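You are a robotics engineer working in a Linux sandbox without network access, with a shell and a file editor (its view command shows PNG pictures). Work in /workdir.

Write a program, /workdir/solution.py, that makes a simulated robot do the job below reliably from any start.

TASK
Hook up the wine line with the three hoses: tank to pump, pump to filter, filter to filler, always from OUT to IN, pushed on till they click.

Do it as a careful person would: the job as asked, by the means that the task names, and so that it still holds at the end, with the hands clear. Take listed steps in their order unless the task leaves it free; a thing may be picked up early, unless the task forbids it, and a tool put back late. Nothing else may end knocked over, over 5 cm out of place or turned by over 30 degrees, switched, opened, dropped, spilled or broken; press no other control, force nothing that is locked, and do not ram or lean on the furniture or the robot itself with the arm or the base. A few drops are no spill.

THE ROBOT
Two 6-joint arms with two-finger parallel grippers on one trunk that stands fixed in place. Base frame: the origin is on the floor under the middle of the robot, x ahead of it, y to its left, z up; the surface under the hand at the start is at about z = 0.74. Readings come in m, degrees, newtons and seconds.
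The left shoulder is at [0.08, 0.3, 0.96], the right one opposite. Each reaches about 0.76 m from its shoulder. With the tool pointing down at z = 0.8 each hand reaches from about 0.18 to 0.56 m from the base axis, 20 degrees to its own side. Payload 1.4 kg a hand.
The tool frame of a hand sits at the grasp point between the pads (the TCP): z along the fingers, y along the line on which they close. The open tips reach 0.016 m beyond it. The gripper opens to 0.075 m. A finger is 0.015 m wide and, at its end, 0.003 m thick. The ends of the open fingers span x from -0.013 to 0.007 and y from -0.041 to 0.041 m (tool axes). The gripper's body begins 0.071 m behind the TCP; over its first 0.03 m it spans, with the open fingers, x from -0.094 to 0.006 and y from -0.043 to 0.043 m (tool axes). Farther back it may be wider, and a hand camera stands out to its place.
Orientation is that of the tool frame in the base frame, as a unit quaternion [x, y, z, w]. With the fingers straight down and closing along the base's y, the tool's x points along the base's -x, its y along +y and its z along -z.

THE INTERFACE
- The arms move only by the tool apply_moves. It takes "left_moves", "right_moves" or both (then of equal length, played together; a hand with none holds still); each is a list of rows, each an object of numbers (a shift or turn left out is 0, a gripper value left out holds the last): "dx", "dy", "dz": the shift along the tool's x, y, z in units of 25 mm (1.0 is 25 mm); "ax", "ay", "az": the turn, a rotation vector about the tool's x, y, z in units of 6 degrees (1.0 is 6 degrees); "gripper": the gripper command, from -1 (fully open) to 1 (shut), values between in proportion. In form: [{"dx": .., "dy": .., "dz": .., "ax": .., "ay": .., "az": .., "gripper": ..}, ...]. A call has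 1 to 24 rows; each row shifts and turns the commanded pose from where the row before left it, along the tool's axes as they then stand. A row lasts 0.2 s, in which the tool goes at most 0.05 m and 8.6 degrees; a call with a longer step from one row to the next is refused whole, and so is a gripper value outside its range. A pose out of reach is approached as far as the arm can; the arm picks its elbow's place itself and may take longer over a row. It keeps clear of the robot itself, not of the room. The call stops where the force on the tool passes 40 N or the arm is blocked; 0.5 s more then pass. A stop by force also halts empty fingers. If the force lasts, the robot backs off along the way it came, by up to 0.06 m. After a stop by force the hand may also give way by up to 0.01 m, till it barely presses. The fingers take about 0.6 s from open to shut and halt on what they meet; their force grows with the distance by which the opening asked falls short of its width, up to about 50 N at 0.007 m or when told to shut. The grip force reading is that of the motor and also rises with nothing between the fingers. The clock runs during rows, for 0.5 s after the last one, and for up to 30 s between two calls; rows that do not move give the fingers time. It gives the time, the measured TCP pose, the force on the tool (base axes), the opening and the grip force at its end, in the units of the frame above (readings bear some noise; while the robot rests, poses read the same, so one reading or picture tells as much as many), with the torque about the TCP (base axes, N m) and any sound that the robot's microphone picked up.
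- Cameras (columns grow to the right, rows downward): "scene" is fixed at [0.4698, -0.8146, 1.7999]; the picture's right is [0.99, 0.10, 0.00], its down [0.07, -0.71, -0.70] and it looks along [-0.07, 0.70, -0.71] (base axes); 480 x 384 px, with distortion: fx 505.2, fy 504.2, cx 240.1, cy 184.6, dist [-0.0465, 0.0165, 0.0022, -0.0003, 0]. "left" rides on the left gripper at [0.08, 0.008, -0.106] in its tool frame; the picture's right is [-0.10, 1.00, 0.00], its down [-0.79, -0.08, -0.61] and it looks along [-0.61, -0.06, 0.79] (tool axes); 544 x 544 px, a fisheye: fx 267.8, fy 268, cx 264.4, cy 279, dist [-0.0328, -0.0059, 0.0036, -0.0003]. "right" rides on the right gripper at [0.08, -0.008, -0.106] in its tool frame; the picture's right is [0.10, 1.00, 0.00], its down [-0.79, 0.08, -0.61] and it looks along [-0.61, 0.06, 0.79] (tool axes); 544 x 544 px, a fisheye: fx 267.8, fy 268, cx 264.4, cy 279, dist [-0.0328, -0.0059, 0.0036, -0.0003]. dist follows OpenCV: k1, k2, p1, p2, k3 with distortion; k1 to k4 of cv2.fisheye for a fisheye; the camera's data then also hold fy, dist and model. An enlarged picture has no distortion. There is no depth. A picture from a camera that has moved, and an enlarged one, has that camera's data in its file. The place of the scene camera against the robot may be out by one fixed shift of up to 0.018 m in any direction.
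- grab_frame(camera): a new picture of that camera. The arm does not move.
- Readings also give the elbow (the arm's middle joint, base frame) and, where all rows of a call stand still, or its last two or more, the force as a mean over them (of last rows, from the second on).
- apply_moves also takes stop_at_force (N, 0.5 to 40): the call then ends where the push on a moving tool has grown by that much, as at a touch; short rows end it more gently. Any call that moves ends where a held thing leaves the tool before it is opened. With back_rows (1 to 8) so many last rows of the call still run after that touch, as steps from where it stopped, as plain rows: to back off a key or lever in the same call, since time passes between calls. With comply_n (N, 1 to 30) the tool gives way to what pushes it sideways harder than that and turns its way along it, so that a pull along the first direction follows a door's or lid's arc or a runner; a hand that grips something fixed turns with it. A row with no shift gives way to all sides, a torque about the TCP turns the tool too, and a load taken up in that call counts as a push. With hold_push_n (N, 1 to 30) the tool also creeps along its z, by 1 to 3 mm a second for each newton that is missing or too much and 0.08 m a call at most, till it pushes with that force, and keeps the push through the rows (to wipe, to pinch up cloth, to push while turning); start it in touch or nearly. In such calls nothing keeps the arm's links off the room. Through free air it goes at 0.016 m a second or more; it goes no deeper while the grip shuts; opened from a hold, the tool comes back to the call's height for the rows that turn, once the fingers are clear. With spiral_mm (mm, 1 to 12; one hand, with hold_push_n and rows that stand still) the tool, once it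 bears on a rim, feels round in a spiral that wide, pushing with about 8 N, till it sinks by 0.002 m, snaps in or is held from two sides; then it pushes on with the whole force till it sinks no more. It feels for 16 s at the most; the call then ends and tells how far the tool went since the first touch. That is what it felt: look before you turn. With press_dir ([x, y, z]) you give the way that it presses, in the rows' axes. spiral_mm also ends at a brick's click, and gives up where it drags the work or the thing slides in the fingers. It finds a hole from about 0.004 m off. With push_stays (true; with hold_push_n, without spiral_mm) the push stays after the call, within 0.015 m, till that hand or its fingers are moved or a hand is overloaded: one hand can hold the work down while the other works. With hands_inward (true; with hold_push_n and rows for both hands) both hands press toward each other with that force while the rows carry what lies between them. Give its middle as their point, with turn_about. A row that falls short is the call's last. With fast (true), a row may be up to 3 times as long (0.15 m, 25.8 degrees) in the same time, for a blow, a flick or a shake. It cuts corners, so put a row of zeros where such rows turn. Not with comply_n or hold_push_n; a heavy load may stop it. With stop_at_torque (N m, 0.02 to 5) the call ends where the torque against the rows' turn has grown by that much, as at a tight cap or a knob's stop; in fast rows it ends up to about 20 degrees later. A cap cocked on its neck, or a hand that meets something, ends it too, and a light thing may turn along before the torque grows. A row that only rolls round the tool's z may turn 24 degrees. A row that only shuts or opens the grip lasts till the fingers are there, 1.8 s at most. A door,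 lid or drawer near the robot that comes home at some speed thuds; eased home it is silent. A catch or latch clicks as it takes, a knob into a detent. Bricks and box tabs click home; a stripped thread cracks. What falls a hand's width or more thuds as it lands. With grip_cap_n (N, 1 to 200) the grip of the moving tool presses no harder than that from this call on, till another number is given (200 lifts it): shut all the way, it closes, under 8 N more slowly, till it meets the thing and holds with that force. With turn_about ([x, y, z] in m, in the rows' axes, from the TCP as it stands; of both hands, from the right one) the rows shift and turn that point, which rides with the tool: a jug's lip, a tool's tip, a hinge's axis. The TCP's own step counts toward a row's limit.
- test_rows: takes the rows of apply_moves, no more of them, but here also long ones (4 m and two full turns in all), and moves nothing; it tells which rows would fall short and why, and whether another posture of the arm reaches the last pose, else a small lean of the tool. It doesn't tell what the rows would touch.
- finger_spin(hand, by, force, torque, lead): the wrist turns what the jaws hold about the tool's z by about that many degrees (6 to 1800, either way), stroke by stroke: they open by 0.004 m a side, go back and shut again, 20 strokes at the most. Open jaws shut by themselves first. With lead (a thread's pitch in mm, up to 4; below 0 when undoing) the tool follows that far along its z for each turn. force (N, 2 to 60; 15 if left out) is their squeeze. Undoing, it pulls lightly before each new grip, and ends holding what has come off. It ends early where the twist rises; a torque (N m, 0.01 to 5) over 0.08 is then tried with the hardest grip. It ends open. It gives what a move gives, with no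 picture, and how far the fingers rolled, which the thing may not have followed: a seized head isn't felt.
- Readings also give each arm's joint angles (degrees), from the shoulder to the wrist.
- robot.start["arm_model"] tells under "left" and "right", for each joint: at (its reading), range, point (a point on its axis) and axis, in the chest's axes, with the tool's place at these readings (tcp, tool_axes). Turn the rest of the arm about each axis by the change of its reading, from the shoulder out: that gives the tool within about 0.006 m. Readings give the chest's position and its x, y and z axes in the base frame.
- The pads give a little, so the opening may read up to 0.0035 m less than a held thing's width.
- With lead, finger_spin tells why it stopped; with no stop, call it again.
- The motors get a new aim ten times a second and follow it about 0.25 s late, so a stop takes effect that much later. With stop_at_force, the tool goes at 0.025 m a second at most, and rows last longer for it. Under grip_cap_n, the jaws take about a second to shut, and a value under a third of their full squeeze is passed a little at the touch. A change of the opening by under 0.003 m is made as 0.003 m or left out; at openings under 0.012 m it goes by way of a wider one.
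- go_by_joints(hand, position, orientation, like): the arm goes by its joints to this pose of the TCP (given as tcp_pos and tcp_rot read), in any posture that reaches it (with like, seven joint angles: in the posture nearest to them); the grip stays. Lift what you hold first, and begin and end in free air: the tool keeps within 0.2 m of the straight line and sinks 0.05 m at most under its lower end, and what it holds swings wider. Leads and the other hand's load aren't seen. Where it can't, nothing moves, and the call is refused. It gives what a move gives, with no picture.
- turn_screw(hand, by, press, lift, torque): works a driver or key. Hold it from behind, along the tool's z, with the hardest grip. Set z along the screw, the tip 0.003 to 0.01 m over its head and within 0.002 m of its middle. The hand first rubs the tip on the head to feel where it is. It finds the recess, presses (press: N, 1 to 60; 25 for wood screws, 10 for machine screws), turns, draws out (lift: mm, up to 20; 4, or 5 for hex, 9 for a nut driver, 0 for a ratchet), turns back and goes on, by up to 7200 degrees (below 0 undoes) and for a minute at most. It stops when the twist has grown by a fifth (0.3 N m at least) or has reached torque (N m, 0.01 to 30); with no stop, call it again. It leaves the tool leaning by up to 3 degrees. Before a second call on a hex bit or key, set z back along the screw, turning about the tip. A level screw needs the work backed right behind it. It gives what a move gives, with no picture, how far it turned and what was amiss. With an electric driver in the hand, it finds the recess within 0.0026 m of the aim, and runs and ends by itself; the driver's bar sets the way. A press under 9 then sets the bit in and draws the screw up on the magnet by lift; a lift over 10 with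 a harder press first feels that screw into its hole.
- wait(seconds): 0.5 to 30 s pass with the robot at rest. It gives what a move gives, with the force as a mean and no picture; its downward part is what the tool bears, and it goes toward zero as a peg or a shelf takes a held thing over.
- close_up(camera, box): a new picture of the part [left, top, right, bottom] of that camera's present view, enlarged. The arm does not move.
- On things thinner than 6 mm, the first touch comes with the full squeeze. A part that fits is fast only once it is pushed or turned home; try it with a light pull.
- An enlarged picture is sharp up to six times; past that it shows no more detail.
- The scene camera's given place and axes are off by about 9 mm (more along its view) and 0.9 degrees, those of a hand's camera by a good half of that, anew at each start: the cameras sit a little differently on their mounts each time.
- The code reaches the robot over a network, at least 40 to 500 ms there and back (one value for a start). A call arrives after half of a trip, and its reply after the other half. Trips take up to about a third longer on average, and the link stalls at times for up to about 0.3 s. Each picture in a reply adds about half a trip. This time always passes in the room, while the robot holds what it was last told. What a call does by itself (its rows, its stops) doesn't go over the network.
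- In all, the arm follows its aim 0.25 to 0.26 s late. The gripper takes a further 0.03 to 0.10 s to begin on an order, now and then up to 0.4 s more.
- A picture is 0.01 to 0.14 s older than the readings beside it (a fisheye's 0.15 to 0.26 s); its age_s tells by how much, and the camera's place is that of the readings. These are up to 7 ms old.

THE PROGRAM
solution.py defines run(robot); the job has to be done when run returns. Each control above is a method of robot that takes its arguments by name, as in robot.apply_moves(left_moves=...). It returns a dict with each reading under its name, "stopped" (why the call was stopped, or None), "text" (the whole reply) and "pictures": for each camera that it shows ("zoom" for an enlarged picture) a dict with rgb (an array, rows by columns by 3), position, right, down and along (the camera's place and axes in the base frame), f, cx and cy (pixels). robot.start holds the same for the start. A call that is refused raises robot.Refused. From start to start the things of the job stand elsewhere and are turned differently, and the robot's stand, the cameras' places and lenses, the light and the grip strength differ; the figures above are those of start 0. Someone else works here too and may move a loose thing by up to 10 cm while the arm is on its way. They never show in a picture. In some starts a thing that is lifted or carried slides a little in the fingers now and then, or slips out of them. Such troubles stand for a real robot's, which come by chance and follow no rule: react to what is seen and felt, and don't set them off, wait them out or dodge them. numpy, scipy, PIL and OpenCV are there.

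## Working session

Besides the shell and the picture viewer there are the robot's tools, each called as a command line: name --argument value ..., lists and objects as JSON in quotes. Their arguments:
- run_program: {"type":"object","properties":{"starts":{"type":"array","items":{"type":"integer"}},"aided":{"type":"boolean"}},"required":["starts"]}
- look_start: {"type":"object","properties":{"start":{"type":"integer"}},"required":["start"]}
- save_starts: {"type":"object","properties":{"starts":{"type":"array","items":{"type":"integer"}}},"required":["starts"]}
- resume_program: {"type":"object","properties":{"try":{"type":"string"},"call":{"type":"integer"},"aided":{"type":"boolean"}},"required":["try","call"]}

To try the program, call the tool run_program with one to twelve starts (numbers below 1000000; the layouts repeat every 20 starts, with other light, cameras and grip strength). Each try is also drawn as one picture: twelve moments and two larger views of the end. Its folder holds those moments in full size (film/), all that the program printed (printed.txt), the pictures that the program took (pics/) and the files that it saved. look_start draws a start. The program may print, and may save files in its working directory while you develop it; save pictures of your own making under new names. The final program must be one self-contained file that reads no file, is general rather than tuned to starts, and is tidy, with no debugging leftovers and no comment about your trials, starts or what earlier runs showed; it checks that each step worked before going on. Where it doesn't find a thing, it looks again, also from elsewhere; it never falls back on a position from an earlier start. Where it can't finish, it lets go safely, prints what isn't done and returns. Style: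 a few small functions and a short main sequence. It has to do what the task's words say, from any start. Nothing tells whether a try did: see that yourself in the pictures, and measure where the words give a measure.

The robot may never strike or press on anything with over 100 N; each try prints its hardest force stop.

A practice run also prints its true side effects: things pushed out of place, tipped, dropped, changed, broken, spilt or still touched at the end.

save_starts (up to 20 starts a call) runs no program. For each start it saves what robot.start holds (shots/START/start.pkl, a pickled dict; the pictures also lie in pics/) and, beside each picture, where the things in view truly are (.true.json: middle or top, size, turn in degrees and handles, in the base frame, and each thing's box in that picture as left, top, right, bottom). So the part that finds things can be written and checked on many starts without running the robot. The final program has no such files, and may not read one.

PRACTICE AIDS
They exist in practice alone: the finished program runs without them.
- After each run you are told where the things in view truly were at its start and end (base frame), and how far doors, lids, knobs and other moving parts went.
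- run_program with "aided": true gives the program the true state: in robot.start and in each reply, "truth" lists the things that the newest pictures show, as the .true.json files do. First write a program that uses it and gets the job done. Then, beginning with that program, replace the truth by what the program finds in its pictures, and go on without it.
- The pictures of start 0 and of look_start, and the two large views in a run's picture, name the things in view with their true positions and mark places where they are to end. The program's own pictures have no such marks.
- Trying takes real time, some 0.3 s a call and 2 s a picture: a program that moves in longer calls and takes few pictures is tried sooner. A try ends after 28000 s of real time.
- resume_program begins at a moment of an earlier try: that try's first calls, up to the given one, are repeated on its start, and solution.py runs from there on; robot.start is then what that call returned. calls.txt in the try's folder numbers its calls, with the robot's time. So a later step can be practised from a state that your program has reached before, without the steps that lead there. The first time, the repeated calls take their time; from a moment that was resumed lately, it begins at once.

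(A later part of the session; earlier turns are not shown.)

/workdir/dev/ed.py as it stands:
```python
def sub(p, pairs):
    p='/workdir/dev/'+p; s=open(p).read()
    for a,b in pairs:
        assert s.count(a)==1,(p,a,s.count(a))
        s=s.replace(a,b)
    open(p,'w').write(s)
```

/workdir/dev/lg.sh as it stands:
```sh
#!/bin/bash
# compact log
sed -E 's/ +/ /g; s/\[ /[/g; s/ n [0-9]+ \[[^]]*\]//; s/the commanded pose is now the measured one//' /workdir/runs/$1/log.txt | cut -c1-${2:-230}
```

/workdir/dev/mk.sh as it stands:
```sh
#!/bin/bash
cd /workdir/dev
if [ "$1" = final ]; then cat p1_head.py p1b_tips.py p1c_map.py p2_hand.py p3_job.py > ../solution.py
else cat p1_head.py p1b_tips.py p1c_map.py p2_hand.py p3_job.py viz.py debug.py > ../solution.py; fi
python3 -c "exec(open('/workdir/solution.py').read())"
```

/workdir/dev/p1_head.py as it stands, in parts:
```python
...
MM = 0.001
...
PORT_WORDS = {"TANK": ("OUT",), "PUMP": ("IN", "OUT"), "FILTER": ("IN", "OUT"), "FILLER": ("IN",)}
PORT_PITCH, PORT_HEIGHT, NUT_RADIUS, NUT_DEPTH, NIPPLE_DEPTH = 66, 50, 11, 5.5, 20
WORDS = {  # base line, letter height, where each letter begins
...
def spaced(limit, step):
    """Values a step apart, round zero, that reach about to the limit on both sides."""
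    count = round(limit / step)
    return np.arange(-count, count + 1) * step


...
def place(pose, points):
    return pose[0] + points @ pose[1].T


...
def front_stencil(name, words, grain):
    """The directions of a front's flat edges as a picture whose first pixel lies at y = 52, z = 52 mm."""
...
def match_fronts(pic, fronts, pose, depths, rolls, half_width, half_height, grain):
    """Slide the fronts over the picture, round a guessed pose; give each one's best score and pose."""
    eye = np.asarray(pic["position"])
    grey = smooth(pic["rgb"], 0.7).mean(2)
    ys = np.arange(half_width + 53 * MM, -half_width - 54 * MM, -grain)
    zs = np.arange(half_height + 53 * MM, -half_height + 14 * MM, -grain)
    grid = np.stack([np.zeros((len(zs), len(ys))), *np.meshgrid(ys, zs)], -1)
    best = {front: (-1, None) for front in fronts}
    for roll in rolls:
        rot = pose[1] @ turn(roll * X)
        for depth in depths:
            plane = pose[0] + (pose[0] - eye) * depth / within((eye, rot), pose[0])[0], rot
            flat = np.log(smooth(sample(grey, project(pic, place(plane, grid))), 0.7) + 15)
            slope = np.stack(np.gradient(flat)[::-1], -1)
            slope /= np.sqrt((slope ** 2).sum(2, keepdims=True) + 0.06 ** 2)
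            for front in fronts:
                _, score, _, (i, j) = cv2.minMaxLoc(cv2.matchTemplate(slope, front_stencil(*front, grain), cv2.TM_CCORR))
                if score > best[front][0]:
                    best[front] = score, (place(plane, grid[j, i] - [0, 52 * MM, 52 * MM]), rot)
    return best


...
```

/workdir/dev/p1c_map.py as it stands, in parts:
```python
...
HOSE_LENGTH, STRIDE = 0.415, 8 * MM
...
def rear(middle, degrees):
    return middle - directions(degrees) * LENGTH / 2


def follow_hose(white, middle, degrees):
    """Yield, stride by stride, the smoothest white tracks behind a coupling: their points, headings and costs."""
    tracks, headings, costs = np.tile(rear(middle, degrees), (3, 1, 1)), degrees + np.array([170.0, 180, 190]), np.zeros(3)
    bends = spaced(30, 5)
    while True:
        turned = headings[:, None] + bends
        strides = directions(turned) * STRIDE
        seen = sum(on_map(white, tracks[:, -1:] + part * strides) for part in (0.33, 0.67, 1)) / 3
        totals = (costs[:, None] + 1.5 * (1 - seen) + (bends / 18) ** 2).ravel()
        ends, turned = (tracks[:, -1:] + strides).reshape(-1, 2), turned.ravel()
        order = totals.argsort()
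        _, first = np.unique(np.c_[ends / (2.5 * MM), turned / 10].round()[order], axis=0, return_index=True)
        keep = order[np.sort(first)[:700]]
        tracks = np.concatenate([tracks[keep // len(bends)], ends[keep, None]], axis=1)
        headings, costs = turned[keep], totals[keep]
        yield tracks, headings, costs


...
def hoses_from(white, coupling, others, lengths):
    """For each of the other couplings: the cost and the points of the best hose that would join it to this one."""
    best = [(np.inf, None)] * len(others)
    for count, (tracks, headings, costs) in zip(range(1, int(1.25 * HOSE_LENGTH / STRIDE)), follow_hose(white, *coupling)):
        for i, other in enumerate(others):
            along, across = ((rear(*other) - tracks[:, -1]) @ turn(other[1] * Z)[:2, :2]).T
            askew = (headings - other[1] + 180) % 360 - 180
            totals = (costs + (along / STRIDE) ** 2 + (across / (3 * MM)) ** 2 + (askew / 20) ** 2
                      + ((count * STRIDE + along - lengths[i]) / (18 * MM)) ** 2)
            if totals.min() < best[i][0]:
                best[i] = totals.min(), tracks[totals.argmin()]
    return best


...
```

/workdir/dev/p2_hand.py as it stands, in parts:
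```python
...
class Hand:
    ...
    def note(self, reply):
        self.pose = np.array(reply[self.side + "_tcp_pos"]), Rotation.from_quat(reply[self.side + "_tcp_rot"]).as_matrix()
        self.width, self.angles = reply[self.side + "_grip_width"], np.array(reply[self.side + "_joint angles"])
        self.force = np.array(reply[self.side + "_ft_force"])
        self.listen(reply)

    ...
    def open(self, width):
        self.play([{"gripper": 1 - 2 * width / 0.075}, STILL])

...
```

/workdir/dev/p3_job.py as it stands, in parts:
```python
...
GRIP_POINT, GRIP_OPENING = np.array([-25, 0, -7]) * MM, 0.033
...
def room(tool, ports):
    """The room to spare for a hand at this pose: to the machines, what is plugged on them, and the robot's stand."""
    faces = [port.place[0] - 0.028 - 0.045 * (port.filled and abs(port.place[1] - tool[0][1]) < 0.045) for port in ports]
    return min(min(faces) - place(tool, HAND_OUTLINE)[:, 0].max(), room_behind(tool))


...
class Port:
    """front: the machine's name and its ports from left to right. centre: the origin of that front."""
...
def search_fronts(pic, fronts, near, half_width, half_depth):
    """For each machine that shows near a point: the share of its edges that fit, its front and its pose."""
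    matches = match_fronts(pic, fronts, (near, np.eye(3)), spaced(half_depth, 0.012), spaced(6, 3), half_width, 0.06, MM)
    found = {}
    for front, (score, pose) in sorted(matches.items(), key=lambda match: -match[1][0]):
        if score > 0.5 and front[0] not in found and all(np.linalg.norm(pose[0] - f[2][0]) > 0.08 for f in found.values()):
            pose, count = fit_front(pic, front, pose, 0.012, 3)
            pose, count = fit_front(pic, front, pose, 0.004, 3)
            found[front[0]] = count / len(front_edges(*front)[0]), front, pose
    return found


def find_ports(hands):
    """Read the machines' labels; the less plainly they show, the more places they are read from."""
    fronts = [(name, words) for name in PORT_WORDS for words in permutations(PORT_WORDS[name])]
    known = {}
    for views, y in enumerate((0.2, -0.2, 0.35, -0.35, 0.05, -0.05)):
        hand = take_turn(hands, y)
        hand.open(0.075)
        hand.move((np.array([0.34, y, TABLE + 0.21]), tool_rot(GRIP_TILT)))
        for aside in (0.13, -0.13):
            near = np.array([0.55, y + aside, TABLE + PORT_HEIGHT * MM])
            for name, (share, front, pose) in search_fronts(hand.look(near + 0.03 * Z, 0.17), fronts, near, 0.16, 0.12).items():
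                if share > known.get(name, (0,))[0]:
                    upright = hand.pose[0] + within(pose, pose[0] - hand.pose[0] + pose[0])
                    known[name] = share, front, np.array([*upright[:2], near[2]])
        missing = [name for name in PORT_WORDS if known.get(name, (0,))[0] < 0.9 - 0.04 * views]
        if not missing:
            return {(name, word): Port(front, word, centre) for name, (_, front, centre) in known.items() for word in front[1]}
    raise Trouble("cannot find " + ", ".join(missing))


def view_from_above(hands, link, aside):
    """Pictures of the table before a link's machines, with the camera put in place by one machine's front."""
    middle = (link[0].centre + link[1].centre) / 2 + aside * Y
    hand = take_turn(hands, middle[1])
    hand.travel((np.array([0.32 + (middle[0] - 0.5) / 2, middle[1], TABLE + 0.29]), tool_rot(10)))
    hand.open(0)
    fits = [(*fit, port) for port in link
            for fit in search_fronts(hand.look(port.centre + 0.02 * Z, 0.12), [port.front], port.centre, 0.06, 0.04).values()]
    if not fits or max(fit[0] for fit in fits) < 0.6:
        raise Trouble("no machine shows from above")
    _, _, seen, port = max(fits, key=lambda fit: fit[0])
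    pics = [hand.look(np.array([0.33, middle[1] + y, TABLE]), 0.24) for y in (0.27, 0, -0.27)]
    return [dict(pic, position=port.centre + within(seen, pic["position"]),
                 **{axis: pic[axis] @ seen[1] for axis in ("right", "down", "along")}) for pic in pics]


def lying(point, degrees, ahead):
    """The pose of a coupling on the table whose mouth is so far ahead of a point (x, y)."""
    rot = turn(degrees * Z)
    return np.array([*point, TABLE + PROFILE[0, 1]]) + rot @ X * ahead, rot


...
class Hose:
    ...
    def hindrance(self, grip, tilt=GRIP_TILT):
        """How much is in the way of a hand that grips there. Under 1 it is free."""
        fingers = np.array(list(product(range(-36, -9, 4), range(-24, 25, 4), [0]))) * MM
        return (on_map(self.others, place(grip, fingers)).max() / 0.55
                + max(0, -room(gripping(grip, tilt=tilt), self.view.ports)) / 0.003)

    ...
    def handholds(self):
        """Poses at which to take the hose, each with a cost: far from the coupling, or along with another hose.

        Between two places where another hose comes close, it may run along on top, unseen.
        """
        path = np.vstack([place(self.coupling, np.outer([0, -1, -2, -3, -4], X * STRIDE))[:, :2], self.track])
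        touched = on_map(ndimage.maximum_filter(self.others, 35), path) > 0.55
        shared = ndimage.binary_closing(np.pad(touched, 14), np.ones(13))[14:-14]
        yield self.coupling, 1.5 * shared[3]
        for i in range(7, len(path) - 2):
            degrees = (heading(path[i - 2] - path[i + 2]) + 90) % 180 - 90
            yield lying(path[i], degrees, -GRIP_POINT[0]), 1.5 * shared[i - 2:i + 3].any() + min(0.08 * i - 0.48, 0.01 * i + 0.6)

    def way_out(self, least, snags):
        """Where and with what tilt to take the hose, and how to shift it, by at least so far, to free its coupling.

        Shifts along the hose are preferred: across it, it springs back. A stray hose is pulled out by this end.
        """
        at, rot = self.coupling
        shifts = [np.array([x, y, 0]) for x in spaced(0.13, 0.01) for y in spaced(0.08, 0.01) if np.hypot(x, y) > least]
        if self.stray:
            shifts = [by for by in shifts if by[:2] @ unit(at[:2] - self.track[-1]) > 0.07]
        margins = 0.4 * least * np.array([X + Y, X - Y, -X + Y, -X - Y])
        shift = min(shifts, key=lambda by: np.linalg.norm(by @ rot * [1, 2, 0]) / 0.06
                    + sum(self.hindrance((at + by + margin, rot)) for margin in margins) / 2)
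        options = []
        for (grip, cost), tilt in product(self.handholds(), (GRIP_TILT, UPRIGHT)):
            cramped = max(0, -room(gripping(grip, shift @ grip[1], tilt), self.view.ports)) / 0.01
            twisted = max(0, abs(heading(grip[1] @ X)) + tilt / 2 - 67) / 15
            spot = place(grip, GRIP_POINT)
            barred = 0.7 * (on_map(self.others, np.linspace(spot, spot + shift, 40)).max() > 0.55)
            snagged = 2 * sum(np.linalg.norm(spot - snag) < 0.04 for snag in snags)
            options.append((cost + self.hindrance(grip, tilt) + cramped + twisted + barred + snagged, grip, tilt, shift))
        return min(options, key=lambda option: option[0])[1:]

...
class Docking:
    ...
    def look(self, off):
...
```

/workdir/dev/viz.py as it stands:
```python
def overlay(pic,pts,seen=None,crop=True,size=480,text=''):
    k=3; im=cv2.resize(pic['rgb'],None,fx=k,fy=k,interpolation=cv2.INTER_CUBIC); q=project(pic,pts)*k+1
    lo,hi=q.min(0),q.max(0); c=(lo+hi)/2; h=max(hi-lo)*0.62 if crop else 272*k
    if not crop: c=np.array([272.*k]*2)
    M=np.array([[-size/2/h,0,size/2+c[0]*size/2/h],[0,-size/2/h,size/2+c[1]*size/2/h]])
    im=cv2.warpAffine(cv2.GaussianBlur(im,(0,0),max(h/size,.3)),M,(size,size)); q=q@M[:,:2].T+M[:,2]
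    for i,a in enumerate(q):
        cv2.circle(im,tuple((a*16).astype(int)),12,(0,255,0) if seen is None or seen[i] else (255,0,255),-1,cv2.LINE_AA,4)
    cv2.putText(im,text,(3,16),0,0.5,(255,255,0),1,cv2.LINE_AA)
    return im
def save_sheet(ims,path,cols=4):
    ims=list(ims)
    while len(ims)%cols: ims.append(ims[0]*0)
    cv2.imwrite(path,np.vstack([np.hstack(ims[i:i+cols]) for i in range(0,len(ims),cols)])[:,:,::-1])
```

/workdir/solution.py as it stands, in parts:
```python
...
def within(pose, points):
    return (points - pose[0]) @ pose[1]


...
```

```bash
cd /workdir; for s in 88 110; do echo == $s; dev/lg.sh 039_start$s 210 | grep "joined\|end for\|way_out\|feel\|^[A-Z]\|pop\|!.*stopped=s" ; done
```

```text
== 88
 end for TANK OUT [385. 239.3] 4 hindrance 0.4 room 22
 feel t=125.3 False off by [0.9 1. -0.2] F [-3.9 0.4 8.7] 
 feel t=135.5 False off by [-0.8 2.2 1.1] F [-2.5 -0.4 1. ] 
 end for PUMP IN [405. 69.3] 4 hindrance 1.1 room 42
 way_out grip [-29.1 1.6 0. ] at [464.2 24.7] -22 end 4 tilt 45 shift [-60. -20. 0.]
 feel t=233.0 True off by [-1. -1.2 2.5] F [-1.5 0.9 2.5] 
 feel t=241.2 False off by [-0.6 -1.1 -0.9] F [1.2 -1.1 -3.5] 
 end for PUMP IN [410.3 58.8] -16 hindrance 0.7 room 50
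 feel t=301.5 True off by [0.1 -0.5 -0.4] F [-2. 0.7 3. ] 
 feel t=311.6 False off by [2.4 -0.3 3.5] F [-2.6 5. 0.8] 
 joined TANK OUT 1.0
 end for PUMP OUT [424.6 -20.2] -40 hindrance 0.5 room 1
PUMP OUT: the coupling is not where it was
 end for PUMP OUT [426.6 -22.2] -40 hindrance 0.6 room -1
 way_out grip [-97.2 -19.9 0. ] at [339.3 25. ] -10 end 3 tilt -8 shift [-30. -10. 0.]
 feel t=476.6 True off by [1.9 -1.4 12.8] F [-3.9 2.6 2.6] 
 feel t=483.7 False off by [1. 2.4 -0.2] F [4.9 -2.7 -2.8] 
 end for PUMP OUT [402.8 -12.9] -28 hindrance 1.4 room 32
 feel t=537.9 True off by [0.9 -2.2 9.7] F [-0.7 1.2 0.5] 
PUMP OUT: the fingers do not get round the coupling
 end for PUMP OUT [400.1 -22.1] -32 hindrance 1.7 room 32
 way_out grip [-77.3 -3. 0. ] at [333. 16.3] -8 end 2 tilt -8 shift [10. -50. 0.]
 feel t=584.3 True off by [-0.3 -1.7 10.9] F [-0.4 -1.3 0.7] 
 feel t=592.4 False off by [-0.4 1.3 0.8] F [3.4 3. -1.9] 
 end for PUMP OUT [415.4 -51.7] -24 hindrance 0.0 room 23
 feel t=647.6 False off by [0.4 -0.4 1.5] F [-2.4 -2.6 1.1] 
 feel t=657.7 False off by [-1.9 -2.2 1.2] F [-1.1 -2.8 1.3] 
 end for FILTER IN [399.4 -141.7] -24 hindrance 0.1 room 46
 feel t=755.9 False off by [-0.5 -0.1 -0. ] F [-1.7 -2.2 1.9] 
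 feel t=766.0 False off by [0.7 -0.1 0.3] F [0.2 0. 1.2] 
 joined PUMP OUT 1.0
 end for FILTER OUT [373.4 -224.8] 36 hindrance 0.1 room 34
 feel t=876.3 False off by [-1. 0.5 1.5] F [-1.7 -0.9 3.2] 
 feel t=886.4 False off by [1. 0.5 2. ] F [-3.1 -1.8 0.6] 
FILTER OUT: the coupling has slid too far in the fingers
 end for FILTER OUT [427. -240.7] 4 hindrance 0.0 room 64
 feel t=936.3 False off by [1.9 -2.3 -1. ] F [-4.2 -1.2 5.4] 
 feel t=944.0 False off by [-1.1 0.9 -1. ] F [-2.7 -0.6 1.3] 
 end for FILLER IN [476.3 -364.8] 16 hindrance 0.0 room 10
 feel t=1036.2 False off by [-0.2 -0.6 -0.1] F [-1.9 0.4 3.3] 
 feel t=1045.9 False off by [0.6 -0.6 -0.4] F [-2.4 0.9 0.4] 
 joined FILTER OUT 1.0
The line is hooked up.
== 110
 end for TANK OUT [475.9 288.5] 20 hindrance 0.0 room 7
 feel t=107.6 False off by [-0.8 0.4 0.8] F [-2.6 -0.2 1.4] 
 feel t=117.1 False off by [-0.4 1.9 0.2] F [-1.7 1.9 0.6] 
 end for PUMP IN [531.4 127.7] 24 hindrance 17.3 room -51
 way_out grip [-61. -0.5 0. ] at [475.8 102.4] 23 end 2 tilt 45 shift [-70. -30. 0.]
 feel t=208.1 True off by [-0.3 0.2 11.1] F [-0.8 -1.5 1.2] 
 feel t=216.4 False off by [-1.5 -2.1 -0.1] F [1.5 -1.5 -1.8] 
 end for PUMP IN [481. 70.] 0 hindrance 0.0 room 13
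 feel t=265.0 False off by [-1. 0.6 -0. ] F [-2.7 2.4 1.7] 
 feel t=274.6 False off by [-2.2 1. 0.5] F [-2.5 3.8 0.5] 
 joined TANK OUT 1.0
 end for PUMP OUT [373.9 50.5] 20 hindrance 1.7 room 17
 way_out grip [-53. 0. 0.] at [324.1 32.4] 20 end 3 tilt -8 shift [60. 30. 0.]
 feel t=376.4 True off by [0.2 0.8 9.9] F [2.6 -0.4 1.4] 
 feel t=384.9 False off by [-2.1 0.6 3.5] F [-4.1 1.6 1.4] 
 end for PUMP OUT [398.6 68. ] 12 hindrance 1.7 room 37
 way_out grip [-68.9 -2. 0. ] at [331.6 51.7] 17 end 3 tilt -8 shift [50. 20. 0.]
 feel t=428.2 True off by [-1.2 -0.5 9.7] F [2.4 -0.3 1.8] 
 feel t=436.7 False off by [-1.8 -1.2 3.1] F [-2.8 0.9 0.6] 
 end for PUMP OUT [440.3 91.2] 16 hindrance 0.1 room 46
 feel t=482.6 False off by [-0.2 1.9 0.8] F [0. -1.1 2.1] 
 feel t=490.8 False off by [0. 1.2 1.9] F [-2.2 2.1 0.1] 
 end for FILTER IN [437. -121.3] -4 hindrance 0.2 room 56
 feel t=573.1 False off by [0.2 -1.3 -0.3] F [-0.9 0.5 2.6] 
 feel t=582.4 False off by [-1.6 2. -1.1] F [2.8 1.7 -1.6] 
 joined PUMP OUT 1.0
 end for FILTER OUT [399. -169.3] -4 hindrance 1.1 room 36
 way_out grip [-29. 0. 0.] at [370. -167.3] -4 end 1 tilt 45 shift [30. -30. 0.]
 feel t=673.9 False off by [-1.8 -0.3 0.8] F [-1.4 0.7 3.6] 
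 feel t=675.0 True off by [-1.5 -0.6 21.8] F [-1. 2.2 1.4] 
 feel t=683.2 False off by [-1.2 -0.4 -1.1] F [-0.8 0.1 0.6] 
 end for FILTER OUT [422.3 -207.2] -16 hindrance 0.1 room 25
 feel t=722.1 False off by [0.7 -0.5 0.7] F [-0.2 0.8 1.8] 
 feel t=731.4 False off by [-0.8 0.1 -0.3] F [1.5 2.3 -1.7] 
FILTER OUT: the coupling has slid too far in the fingers
 end for FILTER OUT [415.9 -248.5] -20 hindrance 0.1 room 59
 feel t=795.7 False off by [0.8 1.9 1.5] F [-0.8 -0.6 1.9] 
 ! t=800.0 right stopped=stopped in row 5 (right hand): the held thing left the tool;  heard=None F=[0.4, 0.5, -2.5]
FILTER OUT: the right hand was stopped: stopped in row 5 (right hand): the held thing left the tool; 
 end for FILTER OUT [428.3 -249.2] -16 hindrance 0.0 room 58
 feel t=834.4 False off by [-1.2 -0.1 -0.1] F [-2. -1. 2.2] 
 feel t=840.9 False off by [-0.8 -0.7 0.1] F [-2.3 0.4 1.7] 
 end for FILLER IN [381.9 -396.5] -20 hindrance 0.3 room 25
 feel t=919.3 False off by [1.9 2.2 -0.3] F [-1. -1.1 3.6] 
 feel t=928.6 False off by [0.4 -0.9 1.1] F [-2.2 2.3 1.4] 
 joined FILTER OUT 1.0
The line is hooked up.
```

```bash
cd /workdir/dev; python3 - <<'E'
exec(open('/workdir/dev/ed.py').read())
sub('p1_head.py',[
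('PORT_PITCH, PORT_HEIGHT, NUT_RADIUS, NUT_DEPTH, NIPPLE_DEPTH = 66, 50, 11, 5.5, 20','PORT_PITCH, PORT_HEIGHT, NUT_RADIUS, NUT_DEPTH = 66, 50, 11, 5.5'),
('''                _, score, _, (i, j) = cv2.minMaxLoc(cv2.matchTemplate(slope, front_stencil(*front, grain), cv2.TM_CCORR))
''','''                scores = cv2.matchTemplate(slope, front_stencil(*front, grain), cv2.TM_CCORR)
                _, score, _, (i, j) = cv2.minMaxLoc(scores)
'''),
])
sub('p1c_map.py',[
('''    tracks, headings, costs = np.tile(rear(middle, degrees), (3, 1, 1)), degrees + np.array([170.0, 180, 190]), np.zeros(3)
    bends = spaced(30, 5)
''','''    tracks, headings = np.tile(rear(middle, degrees), (3, 1, 1)), degrees + np.array([170.0, 180, 190])
    costs, bends = np.zeros(3), spaced(30, 5)
'''),
('''    best = [(np.inf, None)] * len(others)
    for count, (tracks, headings, costs) in zip(range(1, int(1.25 * HOSE_LENGTH / STRIDE)), follow_hose(white, *coupling)):
''','''    best, counts = [(np.inf, None)] * len(others), range(1, int(1.25 * HOSE_LENGTH / STRIDE))
    for count, (tracks, headings, costs) in zip(counts, follow_hose(white, *coupling)):
'''),
])
sub('p2_hand.py',[
('''        self.pose = np.array(reply[self.side + "_tcp_pos"]), Rotation.from_quat(reply[self.side + "_tcp_rot"]).as_matrix()
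''','''        rot = Rotation.from_quat(reply[self.side + "_tcp_rot"]).as_matrix()
        self.pose = np.array(reply[self.side + "_tcp_pos"]), rot
'''),
])
sub('p3_job.py',[
('''    faces = [port.place[0] - 0.028 - 0.045 * (port.filled and abs(port.place[1] - tool[0][1]) < 0.045) for port in ports]
''','''    faces = [port.place[0] - 0.028 - 0.045 * (port.filled and abs(port.place[1] - tool[0][1]) < 0.045)
             for port in ports]
'''),
('''    matches = match_fronts(pic, fronts, (near, np.eye(3)), spaced(half_depth, 0.012), spaced(6, 3), half_width, 0.06, MM)
    found = {}
    for front, (score, pose) in sorted(matches.items(), key=lambda match: -match[1][0]):
        if score > 0.5 and front[0] not in found and all(np.linalg.norm(pose[0] - f[2][0]) > 0.08 for f in found.values()):
''','''    depths, rolls, found = spaced(half_depth, 0.012), spaced(6, 3), {}
    matches = match_fronts(pic, fronts, (near, np.eye(3)), depths, rolls, half_width, 0.06, MM)
    for front, (score, pose) in sorted(matches.items(), key=lambda match: -match[1][0]):
        apart = all(np.linalg.norm(pose[0] - other[0]) > 0.08 for _, _, other in found.values())
        if score > 0.5 and front[0] not in found and apart:
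'''),
('''            for name, (share, front, pose) in search_fronts(hand.look(near + 0.03 * Z, 0.17), fronts, near, 0.16, 0.12).items():
''','''            pic = hand.look(near + 0.03 * Z, 0.17)
            for name, (share, front, pose) in search_fronts(pic, fronts, near, 0.16, 0.12).items():
'''),
('''            return {(name, word): Port(front, word, centre) for name, (_, front, centre) in known.items() for word in front[1]}
''','''            return {(name, word): Port(front, word, centre)
                    for name, (_, front, centre) in known.items() for word in front[1]}
'''),
('''    fits = [(*fit, port) for port in link
            for fit in search_fronts(hand.look(port.centre + 0.02 * Z, 0.12), [port.front], port.centre, 0.06, 0.04).values()]
''','''    fits = []
    for port in link:
        pic = hand.look(port.centre + 0.02 * Z, 0.12)
        fits += [(*fit, port) for fit in search_fronts(pic, [port.front], port.centre, 0.06, 0.04).values()]
'''),
('''            yield lying(path[i], degrees, -GRIP_POINT[0]), 1.5 * shared[i - 2:i + 3].any() + min(0.08 * i - 0.48, 0.01 * i + 0.6)
''','''            far = min(0.08 * i - 0.48, 0.01 * i + 0.6)
            yield lying(path[i], degrees, -GRIP_POINT[0]), 1.5 * shared[i - 2:i + 3].any() + far
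'''),
('''            options.append((cost + self.hindrance(grip, tilt) + cramped + twisted + barred + snagged, grip, tilt, shift))
''','''            cost += self.hindrance(grip, tilt) + cramped + twisted + barred + snagged
            options.append((cost, grip, tilt, shift))
'''),
])
E
./mk.sh final; cd ..; awk 'length>120{print FNR": "length}' solution.py; sed -n 688,745p solution.py; grep -n "#" solution.py | grep -v "# ----"
```

```text
        A click may go unheard, and a small gap that outlasts push after push is an error of sight.
        """
        if short > 0.02:
            self.clicked, self.traced, self.pushes = False, False, 0
        self.filled = (self.clicked or self.pushes > 1) and short < min(0.1 + 0.5 * self.pushes, 2) * MM
        return self.filled


def search_fronts(pic, fronts, near, half_width, half_depth):
    """For each machine that shows near a point: the share of its edges that fit, its front and its pose."""
    depths, rolls, found = spaced(half_depth, 0.012), spaced(6, 3), {}
    matches = match_fronts(pic, fronts, (near, np.eye(3)), depths, rolls, half_width, 0.06, MM)
    for front, (score, pose) in sorted(matches.items(), key=lambda match: -match[1][0]):
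        apart = all(np.linalg.norm(pose[0] - other[0]) > 0.08 for _, _, other in found.values())
        if score > 0.5 and front[0] not in found and apart:
            pose, count = fit_front(pic, front, pose, 0.012, 3)
            pose, count = fit_front(pic, front, pose, 0.004, 3)
            found[front[0]] = count / len(front_edges(*front)[0]), front, pose
    return found


def find_ports(hands):
    """Read the machines' labels; the less plainly they show, the more places they are read from."""
    fronts = [(name, words) for name in PORT_WORDS for words in permutations(PORT_WORDS[name])]
    known = {}
    for views, y in enumerate((0.2, -0.2, 0.35, -0.35, 0.05, -0.05)):
        hand = take_turn(hands, y)
        hand.open(0.075)
        hand.move((np.array([0.34, y, TABLE + 0.21]), tool_rot(GRIP_TILT)))
        for aside in (0.13, -0.13):
            near = np.array([0.55, y + aside, TABLE + PORT_HEIGHT * MM])
            pic = hand.look(near + 0.03 * Z, 0.17)
            for name, (share, front, pose) in search_fronts(pic, fronts, near, 0.16, 0.12).items():
                if share > known.get(name, (0,))[0]:
                    upright = hand.pose[0] + within(pose, pose[0] - hand.pose[0] + pose[0])
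                    known[name] = share, front, np.array([*upright[:2], near[2]])
        missing = [name for name in PORT_WORDS if known.get(name, (0,))[0] < 0.9 - 0.04 * views]
        if not missing:
            return {(name, word): Port(front, word, centre)
                    for name, (_, front, centre) in known.items() for word in front[1]}
    raise Trouble("cannot find " + ", ".join(missing))


def view_from_above(hands, link, aside):
    """Pictures of the table before a link's machines, with the camera put in place by one machine's front."""
    middle = (link[0].centre + link[1].centre) / 2 + aside * Y
    hand = take_turn(hands, middle[1])
    hand.travel((np.array([0.32 + (middle[0] - 0.5) / 2, middle[1], TABLE + 0.29]), tool_rot(10)))
    hand.open(0)
    fits = []
    for port in link:
        pic = hand.look(port.centre + 0.02 * Z, 0.12)
        fits += [(*fit, port) for fit in search_fronts(pic, [port.front], port.centre, 0.06, 0.04).values()]
    if not fits or max(fit[0] for fit in fits) < 0.6:
        raise Trouble("no machine shows from above")
    _, _, seen, port = max(fits, key=lambda fit: fit[0])
    pics = [hand.look(np.array([0.33, middle[1] + y, TABLE]), 0.24) for y in (0.27, 0, -0.27)]
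22:# The machines' fronts, in mm: origin on the face at the ports' height, y to the left, z up.
25:WORDS = {  # base line, letter height, where each letter begins
33:LETTERS = {  # outline|hole, in hundredths of the letter height
52:# A coupling: (distance behind its mouth, radius) of the rim, the shoulder and the rear face.
56:# The hand: midway between the fingertips' corners that face the camera, in the tool frame.
64:MISHAPS = Trouble, IndexError, ValueError, cv2.error  # a misleading picture may also derail a fit
512:STIFFNESS = np.array([200, 400, 1, 400, 15, 11, 6])  # of the joints, roughly, in N m per radian
514:                         for side in (-1, 1)]) * MM  # its body, its fingers and its camera
515:STAND_FRONT, STAND_TOP = 0.195, 0.866  # the robot's own stand, as it bounds that outline
681:        self.snags = []  # where a hose for it was taken and would not come
767:        raised = 0.035 * (np.arange(len(self.ends)) < len(plugs))  # a hose looks longer off the table
880:ENTERED, HOME = -17.5 * MM, -6 * MM  # where the mouth is, from the foot of the nipple
881:BORE, LEAD = 0.5 * MM * Z, 1.1 * MM * Z  # the nipple's axis on the front, and how high over it to come in
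914:        hand.open(0.022)  # lets a finger down between two couplings
1041:            down = max(1.5, -0.45 * hand.force[0] - 3)  # spares the wrist at a hard push
```

```bash
cd /workdir/dev; python3 - <<'E'
exec(open('/workdir/dev/ed.py').read())
sub('p3_job.py',[
('''                    upright = hand.pose[0] + within(pose, pose[0] - hand.pose[0] + pose[0])
''','''                    upright = hand.pose[0] + (pose[0] - hand.pose[0]) @ pose[1]  # undoes the wrist's lean
'''),
])
E
./mk.sh final; cp ../solution.py final_v1.py; md5sum ../solution.py; grep -c "development only" ../solution.py
```

```text
79469806d55c9f842501d1bd1d7cf911  ../solution.py
0
```

run_program --starts '[121,123,124,127,129,131,133,135,136,137,138,139]'

```text
start 121: the program ran to its end; ended at 836 s after 510 calls; force stops 0; side effects: none; picture: runs/040_start121/film.png
truly, at the start (base frame, m): wine hose middle [0.315, 0.252, 0.745]; hose coupling middle [0.433, 0.326, 0.749], turned -95.0 degrees; hose coupling middle [0.418, 0.157, 0.749], turned -95.0 degrees; wine hose middle [0.257, -0.017, 0.744]; hose coupling middle [0.319, 0.109, 0.749], turned -64.0 degrees; hose coupling middle [0.395, -0.043, 0.749], turned -64.0 degrees; wine hose middle [0.236, -0.248, 0.744]; hose coupling middle [0.355, -0.176, 0.749], turned -96.0 degrees; hose coupling middle [0.338, -0.344, 0.749], turned -96.0 degrees
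truly, at the end (base frame, m): wine hose middle [0.385, 0.146, 0.77]; hose coupling middle [0.485, 0.27, 0.79], turned -90.0 degrees; hose coupling middle [0.485, 0.032, 0.79], turned -90.0 degrees; wine hose middle [0.382, -0.011, 0.765]; hose coupling middle [0.485, 0.098, 0.79], turned -91.0 degrees; hose coupling middle [0.485, -0.122, 0.79], turned -90.0 degrees; wine hose middle [0.377, -0.272, 0.766]; hose coupling middle [0.485, -0.188, 0.79], turned -90.0 degrees; hose coupling middle [0.485, -0.36, 0.79], turned -90.0 degrees
The line is hooked up.

start 123: the program ran to its end; ended at 638 s after 455 calls; force stops 0; side effects: none; picture: runs/040_start123/film.png
truly, at the start (base frame, m): wine hose middle [0.328, 0.254, 0.745]; hose coupling middle [0.432, 0.348, 0.749], turned -85.0 degrees; hose coupling middle [0.446, 0.178, 0.749], turned -85.0 degrees; wine hose middle [0.304, -0.057, 0.745]; hose coupling middle [0.342, 0.077, 0.749], turned -53.0 degrees; hose coupling middle [0.444, -0.059, 0.749], turned -53.0 degrees; wine hose middle [0.33, -0.358, 0.745]; hose coupling middle [0.38, -0.227, 0.749], turned -58.0 degrees; hose coupling middle [0.469, -0.372, 0.749], turned -58.0 degrees
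truly, at the end (base frame, m): wine hose middle [0.385, 0.202, 0.765]; hose coupling middle [0.485, 0.32, 0.79], turned -90.0 degrees; hose coupling middle [0.485, 0.082, 0.79], turned -91.0 degrees; wine hose middle [0.382, 0.039, 0.766]; hose coupling middle [0.485, 0.148, 0.79], turned -90.0 degrees; hose coupling middle [0.485, -0.072, 0.79], turned -89.0 degrees; wine hose middle [0.377, -0.224, 0.766]; hose coupling middle [0.485, -0.138, 0.79], turned -90.0 degrees; hose coupling middle [0.485, -0.31, 0.79], turned -90.0 degrees
The line is hooked up.

start 124: the program ran to its end; ended at 673 s after 436 calls; force stops 0; side effects: none; picture: runs/040_start124/film.png
truly, at the start (base frame, m): wine hose middle [0.347, 0.216, 0.745]; hose coupling middle [0.448, 0.313, 0.749], turned -83.0 degrees; hose coupling middle [0.468, 0.145, 0.749], turned -83.0 degrees; wine hose middle [0.394, 0.012, 0.745]; hose coupling middle [0.497, 0.107, 0.749], turned -84.0 degrees; hose coupling middle [0.514, -0.063, 0.749], turned -84.0 degrees; wine hose middle [0.37, -0.307, 0.745]; hose coupling middle [0.483, -0.224, 0.749], turned -91.0 degrees; hose coupling middle [0.48, -0.394, 0.749], turned -91.0 degrees
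truly, at the end (base frame, m): wine hose middle [0.434, 0.151, 0.768]; hose coupling middle [0.535, 0.27, 0.79], turned -90.0 degrees; hose coupling middle [0.535, 0.032, 0.79], turned -91.0 degrees; wine hose middle [0.433, -0.011, 0.764]; hose coupling middle [0.535, 0.098, 0.79], turned -90.0 degrees; hose coupling middle [0.535, -0.122, 0.79], turned -90.0 degrees; wine hose middle [0.427, -0.274, 0.766]; hose coupling middle [0.535, -0.188, 0.79], turned -90.0 degrees; hose coupling middle [0.535, -0.36, 0.79], turned -90.0 degrees
The line is hooked up.

start 127: the program ran to its end; ended at 757 s after 481 calls; force stops 0; side effects: none; picture: runs/040_start127/film.png
truly, at the start (base frame, m): wine hose middle [0.238, 0.355, 0.744]; hose coupling middle [0.362, 0.419, 0.749], turned -100.0 degrees; hose coupling middle [0.333, 0.252, 0.749], turned -100.0 degrees; wine hose middle [0.283, 0.086, 0.745]; hose coupling middle [0.395, 0.17, 0.749], turned -90.0 degrees; hose coupling middle [0.394, 0.0, 0.749], turned -90.0 degrees; wine hose middle [0.278, -0.133, 0.745]; hose coupling middle [0.415, -0.103, 0.749], turned -115.0 degrees; hose coupling middle [0.344, -0.257, 0.749], turned -115.0 degrees
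truly, at the end (base frame, m): wine hose middle [0.385, 0.301, 0.765]; hose coupling middle [0.485, 0.42, 0.79], turned -90.0 degrees; hose coupling middle [0.485, 0.182, 0.79], turned -90.0 degrees; wine hose middle [0.381, 0.14, 0.767]; hose coupling middle [0.485, 0.248, 0.79], turned -90.0 degrees; hose coupling middle [0.485, 0.028, 0.79], turned -91.0 degrees; wine hose middle [0.377, -0.124, 0.766]; hose coupling middle [0.485, -0.038, 0.79], turned -90.0 degrees; hose coupling middle [0.485, -0.21, 0.79], turned -90.0 degrees
FILTER IN: the coupling is not where it was
The line is hooked up.

start 129: the program ran to its end; ended at 747 s after 491 calls; force stops 0; side effects: none; picture: runs/040_start129/film.png
truly, at the start (base frame, m): wine hose middle [0.271, 0.273, 0.745]; hose coupling middle [0.369, 0.373, 0.749], turned -82.0 degrees; hose coupling middle [0.394, 0.205, 0.749], turned -82.0 degrees; wine hose middle [0.289, 0.038, 0.745]; hose coupling middle [0.385, 0.139, 0.749], turned -81.0 degrees; hose coupling middle [0.412, -0.029, 0.749], turned -81.0 degrees; wine hose middle [0.29, -0.17, 0.745]; hose coupling middle [0.429, -0.157, 0.749], turned -122.0 degrees; hose coupling middle [0.339, -0.301, 0.749], turned -122.0 degrees
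truly, at the end (base frame, m): wine hose middle [0.385, 0.251, 0.765]; hose coupling middle [0.485, 0.37, 0.79], turned -90.0 degrees; hose coupling middle [0.485, 0.132, 0.79], turned -90.0 degrees; wine hose middle [0.382, 0.089, 0.767]; hose coupling middle [0.485, 0.198, 0.79], turned -90.0 degrees; hose coupling middle [0.485, -0.022, 0.79], turned -90.0 degrees; wine hose middle [0.377, -0.173, 0.766]; hose coupling middle [0.485, -0.088, 0.79], turned -90.0 degrees; hose coupling middle [0.485, -0.26, 0.79], turned -89.0 degrees
The line is hooked up.

start 131: the program ran to its end; ended at 700 s after 421 calls; force stops 0; side effects: none; picture: runs/040_start131/film.png
truly, at the start (base frame, m): wine hose middle [0.297, 0.211, 0.744]; hose coupling middle [0.415, 0.287, 0.749], turned -95.0 degrees; hose coupling middle [0.401, 0.117, 0.749], turned -95.0 degrees; wine hose middle [0.312, -0.057, 0.745]; hose coupling middle [0.404, 0.048, 0.749], turned -79.0 degrees; hose coupling middle [0.437, -0.119, 0.749], turned -79.0 degrees; wine hose middle [0.365, -0.273, 0.745]; hose coupling middle [0.48, -0.193, 0.749], turned -93.0 degrees; hose coupling middle [0.472, -0.363, 0.749], turned -93.0 degrees
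truly, at the end (base frame, m): wine hose middle [0.435, 0.152, 0.765]; hose coupling middle [0.535, 0.27, 0.79], turned -90.0 degrees; hose coupling middle [0.535, 0.032, 0.79], turned -90.0 degrees; wine hose middle [0.432, -0.01, 0.766]; hose coupling middle [0.535, 0.098, 0.79], turned -90.0 degrees; hose coupling middle [0.535, -0.122, 0.79], turned -90.0 degrees; wine hose middle [0.427, -0.273, 0.766]; hose coupling middle [0.535, -0.188, 0.79], turned -90.0 degrees; hose coupling middle [0.535, -0.36, 0.79], turned -90.0 degrees
The line is hooked up.

start 133: the program ran to its end; ended at 647 s after 467 calls; force stops 0; side effects: none; picture: runs/040_start133/film.png
truly, at the start (base frame, m): wine hose middle [0.28, 0.11, 0.745]; hose coupling middle [0.343, 0.235, 0.749], turned -64.0 degrees; hose coupling middle [0.417, 0.082, 0.749], turned -64.0 degrees; wine hose middle [0.294, -0.093, 0.745]; hose coupling middle [0.373, 0.023, 0.749], turned -72.0 degrees; hose coupling middle [0.426, -0.139, 0.749], turned -72.0 degrees; wine hose middle [0.253, -0.318, 0.744]; hose coupling middle [0.33, -0.202, 0.749], turned -71.0 degrees; hose coupling middle [0.386, -0.362, 0.749], turned -71.0 degrees
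truly, at the end (base frame, m): wine hose middle [0.385, 0.152, 0.765]; hose coupling middle [0.485, 0.27, 0.79], turned -90.0 degrees; hose coupling middle [0.485, 0.032, 0.79], turned -91.0 degrees; wine hose middle [0.382, -0.011, 0.767]; hose coupling middle [0.485, 0.098, 0.79], turned -90.0 degrees; hose coupling middle [0.485, -0.122, 0.79], turned -90.0 degrees; wine hose middle [0.377, -0.273, 0.766]; hose coupling middle [0.485, -0.188, 0.79], turned -90.0 degrees; hose coupling middle [0.485, -0.36, 0.79], turned -90.0 degrees
The line is hooked up.

start 135: the program ran to its end; ended at 839 s after 457 calls; force stops 0; side effects: none; picture: runs/040_start135/film.png
truly, at the start (base frame, m): wine hose middle [0.307, 0.13, 0.745]; hose coupling middle [0.4, 0.235, 0.749], turned -79.0 degrees; hose coupling middle [0.433, 0.068, 0.749], turned -79.0 degrees; wine hose middle [0.33, -0.065, 0.745]; hose coupling middle [0.46, -0.012, 0.749], turned -105.0 degrees; hose coupling middle [0.415, -0.176, 0.749], turned -105.0 degrees; wine hose middle [0.309, -0.407, 0.745]; hose coupling middle [0.407, -0.307, 0.749], turned -81.0 degrees; hose coupling middle [0.432, -0.475, 0.749], turned -81.0 degrees
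truly, at the end (base frame, m): wine hose middle [0.435, 0.102, 0.765]; hose coupling middle [0.535, 0.22, 0.79], turned -90.0 degrees; hose coupling middle [0.535, -0.018, 0.79], turned -91.0 degrees; wine hose middle [0.432, -0.06, 0.766]; hose coupling middle [0.535, 0.048, 0.79], turned -91.0 degrees; hose coupling middle [0.535, -0.172, 0.79], turned -90.0 degrees; wine hose middle [0.427, -0.323, 0.766]; hose coupling middle [0.535, -0.238, 0.79], turned -90.0 degrees; hose coupling middle [0.535, -0.41, 0.79], turned -90.0 degrees
The line is hooked up.

start 136: the program ran to its end; ended at 725 s after 459 calls; force stops 0; side effects: none; picture: runs/040_start136/film.png
truly, at the start (base frame, m): wine hose middle [0.337, 0.326, 0.745]; hose coupling middle [0.44, 0.42, 0.749], turned -85.0 degrees; hose coupling middle [0.456, 0.251, 0.749], turned -88.0 degrees; wine hose middle [0.294, 0.13, 0.744]; hose coupling middle [0.394, 0.212, 0.749], turned -93.0 degrees; hose coupling middle [0.417, 0.066, 0.749], turned -81.0 degrees; wine hose middle [0.363, -0.234, 0.745]; hose coupling middle [0.425, -0.108, 0.749], turned -64.0 degrees; hose coupling middle [0.501, -0.261, 0.749], turned -64.0 degrees
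truly, at the end (base frame, m): wine hose middle [0.435, 0.301, 0.765]; hose coupling middle [0.535, 0.42, 0.79], turned -90.0 degrees; hose coupling middle [0.535, 0.182, 0.79], turned -90.0 degrees; wine hose middle [0.432, 0.14, 0.767]; hose coupling middle [0.535, 0.248, 0.79], turned -90.0 degrees; hose coupling middle [0.535, 0.028, 0.79], turned -91.0 degrees; wine hose middle [0.427, -0.124, 0.766]; hose coupling middle [0.535, -0.038, 0.79], turned -89.0 degrees; hose coupling middle [0.535, -0.21, 0.79], turned -90.0 degrees
The line is hooked up.

start 137: the program ran to its end; ended at 596 s after 418 calls; force stops 0; side effects: none; picture: runs/040_start137/film.png
truly, at the start (base frame, m): wine hose middle [0.295, 0.286, 0.745]; hose coupling middle [0.36, 0.41, 0.749], turned -64.0 degrees; hose coupling middle [0.431, 0.257, 0.75], turned -65.0 degrees; wine hose middle [0.399, 0.203, 0.745]; hose coupling middle [0.515, 0.281, 0.749], turned -94.0 degrees; hose coupling middle [0.505, 0.111, 0.749], turned -93.0 degrees; wine hose middle [0.325, -0.224, 0.745]; hose coupling middle [0.393, -0.102, 0.749], turned -66.0 degrees; hose coupling middle [0.461, -0.257, 0.749], turned -66.0 degrees
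truly, at the end (base frame, m): wine hose middle [0.434, 0.301, 0.769]; hose coupling middle [0.535, 0.42, 0.79], turned -90.0 degrees; hose coupling middle [0.535, 0.182, 0.79], turned -90.0 degrees; wine hose middle [0.432, 0.141, 0.765]; hose coupling middle [0.535, 0.248, 0.79], turned -90.0 degrees; hose coupling middle [0.535, 0.028, 0.79], turned -91.0 degrees; wine hose middle [0.427, -0.124, 0.766]; hose coupling middle [0.535, -0.038, 0.79], turned -89.0 degrees; hose coupling middle [0.535, -0.21, 0.79], turned -90.0 degrees
The line is hooked up.

start 138: the program ran to its end; ended at 706 s after 424 calls; force stops 0; side effects: none; picture: runs/040_start138/film.png
truly, at the start (base frame, m): wine hose middle [0.348, 0.253, 0.745]; hose coupling middle [0.464, 0.331, 0.749], turned -93.0 degrees; hose coupling middle [0.454, 0.161, 0.749], turned -93.0 degrees; wine hose middle [0.324, -0.077, 0.745]; hose coupling middle [0.408, 0.035, 0.749], turned -74.0 degrees; hose coupling middle [0.454, -0.129, 0.749], turned -74.0 degrees; wine hose middle [0.295, -0.267, 0.745]; hose coupling middle [0.397, -0.172, 0.749], turned -84.0 degrees; hose coupling middle [0.414, -0.341, 0.749], turned -84.0 degrees
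truly, at the end (base frame, m): wine hose middle [0.385, 0.201, 0.765]; hose coupling middle [0.485, 0.32, 0.79], turned -90.0 degrees; hose coupling middle [0.485, 0.082, 0.79], turned -90.0 degrees; wine hose middle [0.382, 0.039, 0.766]; hose coupling middle [0.485, 0.148, 0.79], turned -90.0 degrees; hose coupling middle [0.485, -0.072, 0.79], turned -90.0 degrees; wine hose middle [0.377, -0.223, 0.766]; hose coupling middle [0.485, -0.138, 0.79], turned -90.0 degrees; hose coupling middle [0.485, -0.31, 0.79], turned -90.0 degrees
The line is hooked up.

start 139: the program ran to its end; ended at 869 s after 559 calls; force stops 0; side effects: none; picture: runs/040_start139/film.png
truly, at the start (base frame, m): wine hose middle [0.264, 0.166, 0.745]; hose coupling middle [0.367, 0.261, 0.749], turned -85.0 degrees; hose coupling middle [0.382, 0.091, 0.749], turned -85.0 degrees; wine hose middle [0.312, -0.1, 0.746]; hose coupling middle [0.435, -0.021, 0.749], turned -91.0 degrees; hose coupling middle [0.41, -0.188, 0.751], turned -89.0 degrees; wine hose middle [0.297, -0.258, 0.748]; hose coupling middle [0.429, -0.234, 0.749], turned -121.0 degrees; hose coupling middle [0.358, -0.39, 0.749], turned -122.0 degrees
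truly, at the end (base frame, m): wine hose middle [0.385, 0.152, 0.765]; hose coupling middle [0.485, 0.27, 0.79], turned -90.0 degrees; hose coupling middle [0.485, 0.032, 0.79], turned -90.0 degrees; wine hose middle [0.382, -0.013, 0.766]; hose coupling middle [0.485, 0.098, 0.79], turned -90.0 degrees; hose coupling middle [0.485, -0.122, 0.79], turned -90.0 degrees; wine hose middle [0.377, -0.273, 0.766]; hose coupling middle [0.485, -0.188, 0.79], turned -89.0 degrees; hose coupling middle [0.485, -0.36, 0.79], turned -90.0 degrees
The line is hooked up.
```

```bash
cd /workdir; cat > dev/ends.py <<'E'
import glob,sys
from PIL import Image, ImageDraw
runs=sorted(glob.glob(f'/workdir/runs/{sys.argv[1]}_*'))
out=Image.new('RGB',(4*420,3*340))
for i,r in enumerate(runs):
    im=Image.open(sorted(glob.glob(r+'/film/*.png'))[-1]).convert('RGB')
    w,h=im.size
    im=im.crop((70,0,570,400)).resize((420,336),Image.LANCZOS)
    ImageDraw.Draw(im).text((4,4),r.split('_')[-1],fill=(255,255,0))
    out.paste(im,(420*(i%4),340*(i//4)))
out.save(f'/workdir/view/ends{sys.argv[1]}.png')
E
python3 dev/ends.py 040
```

```text
(no output)
```

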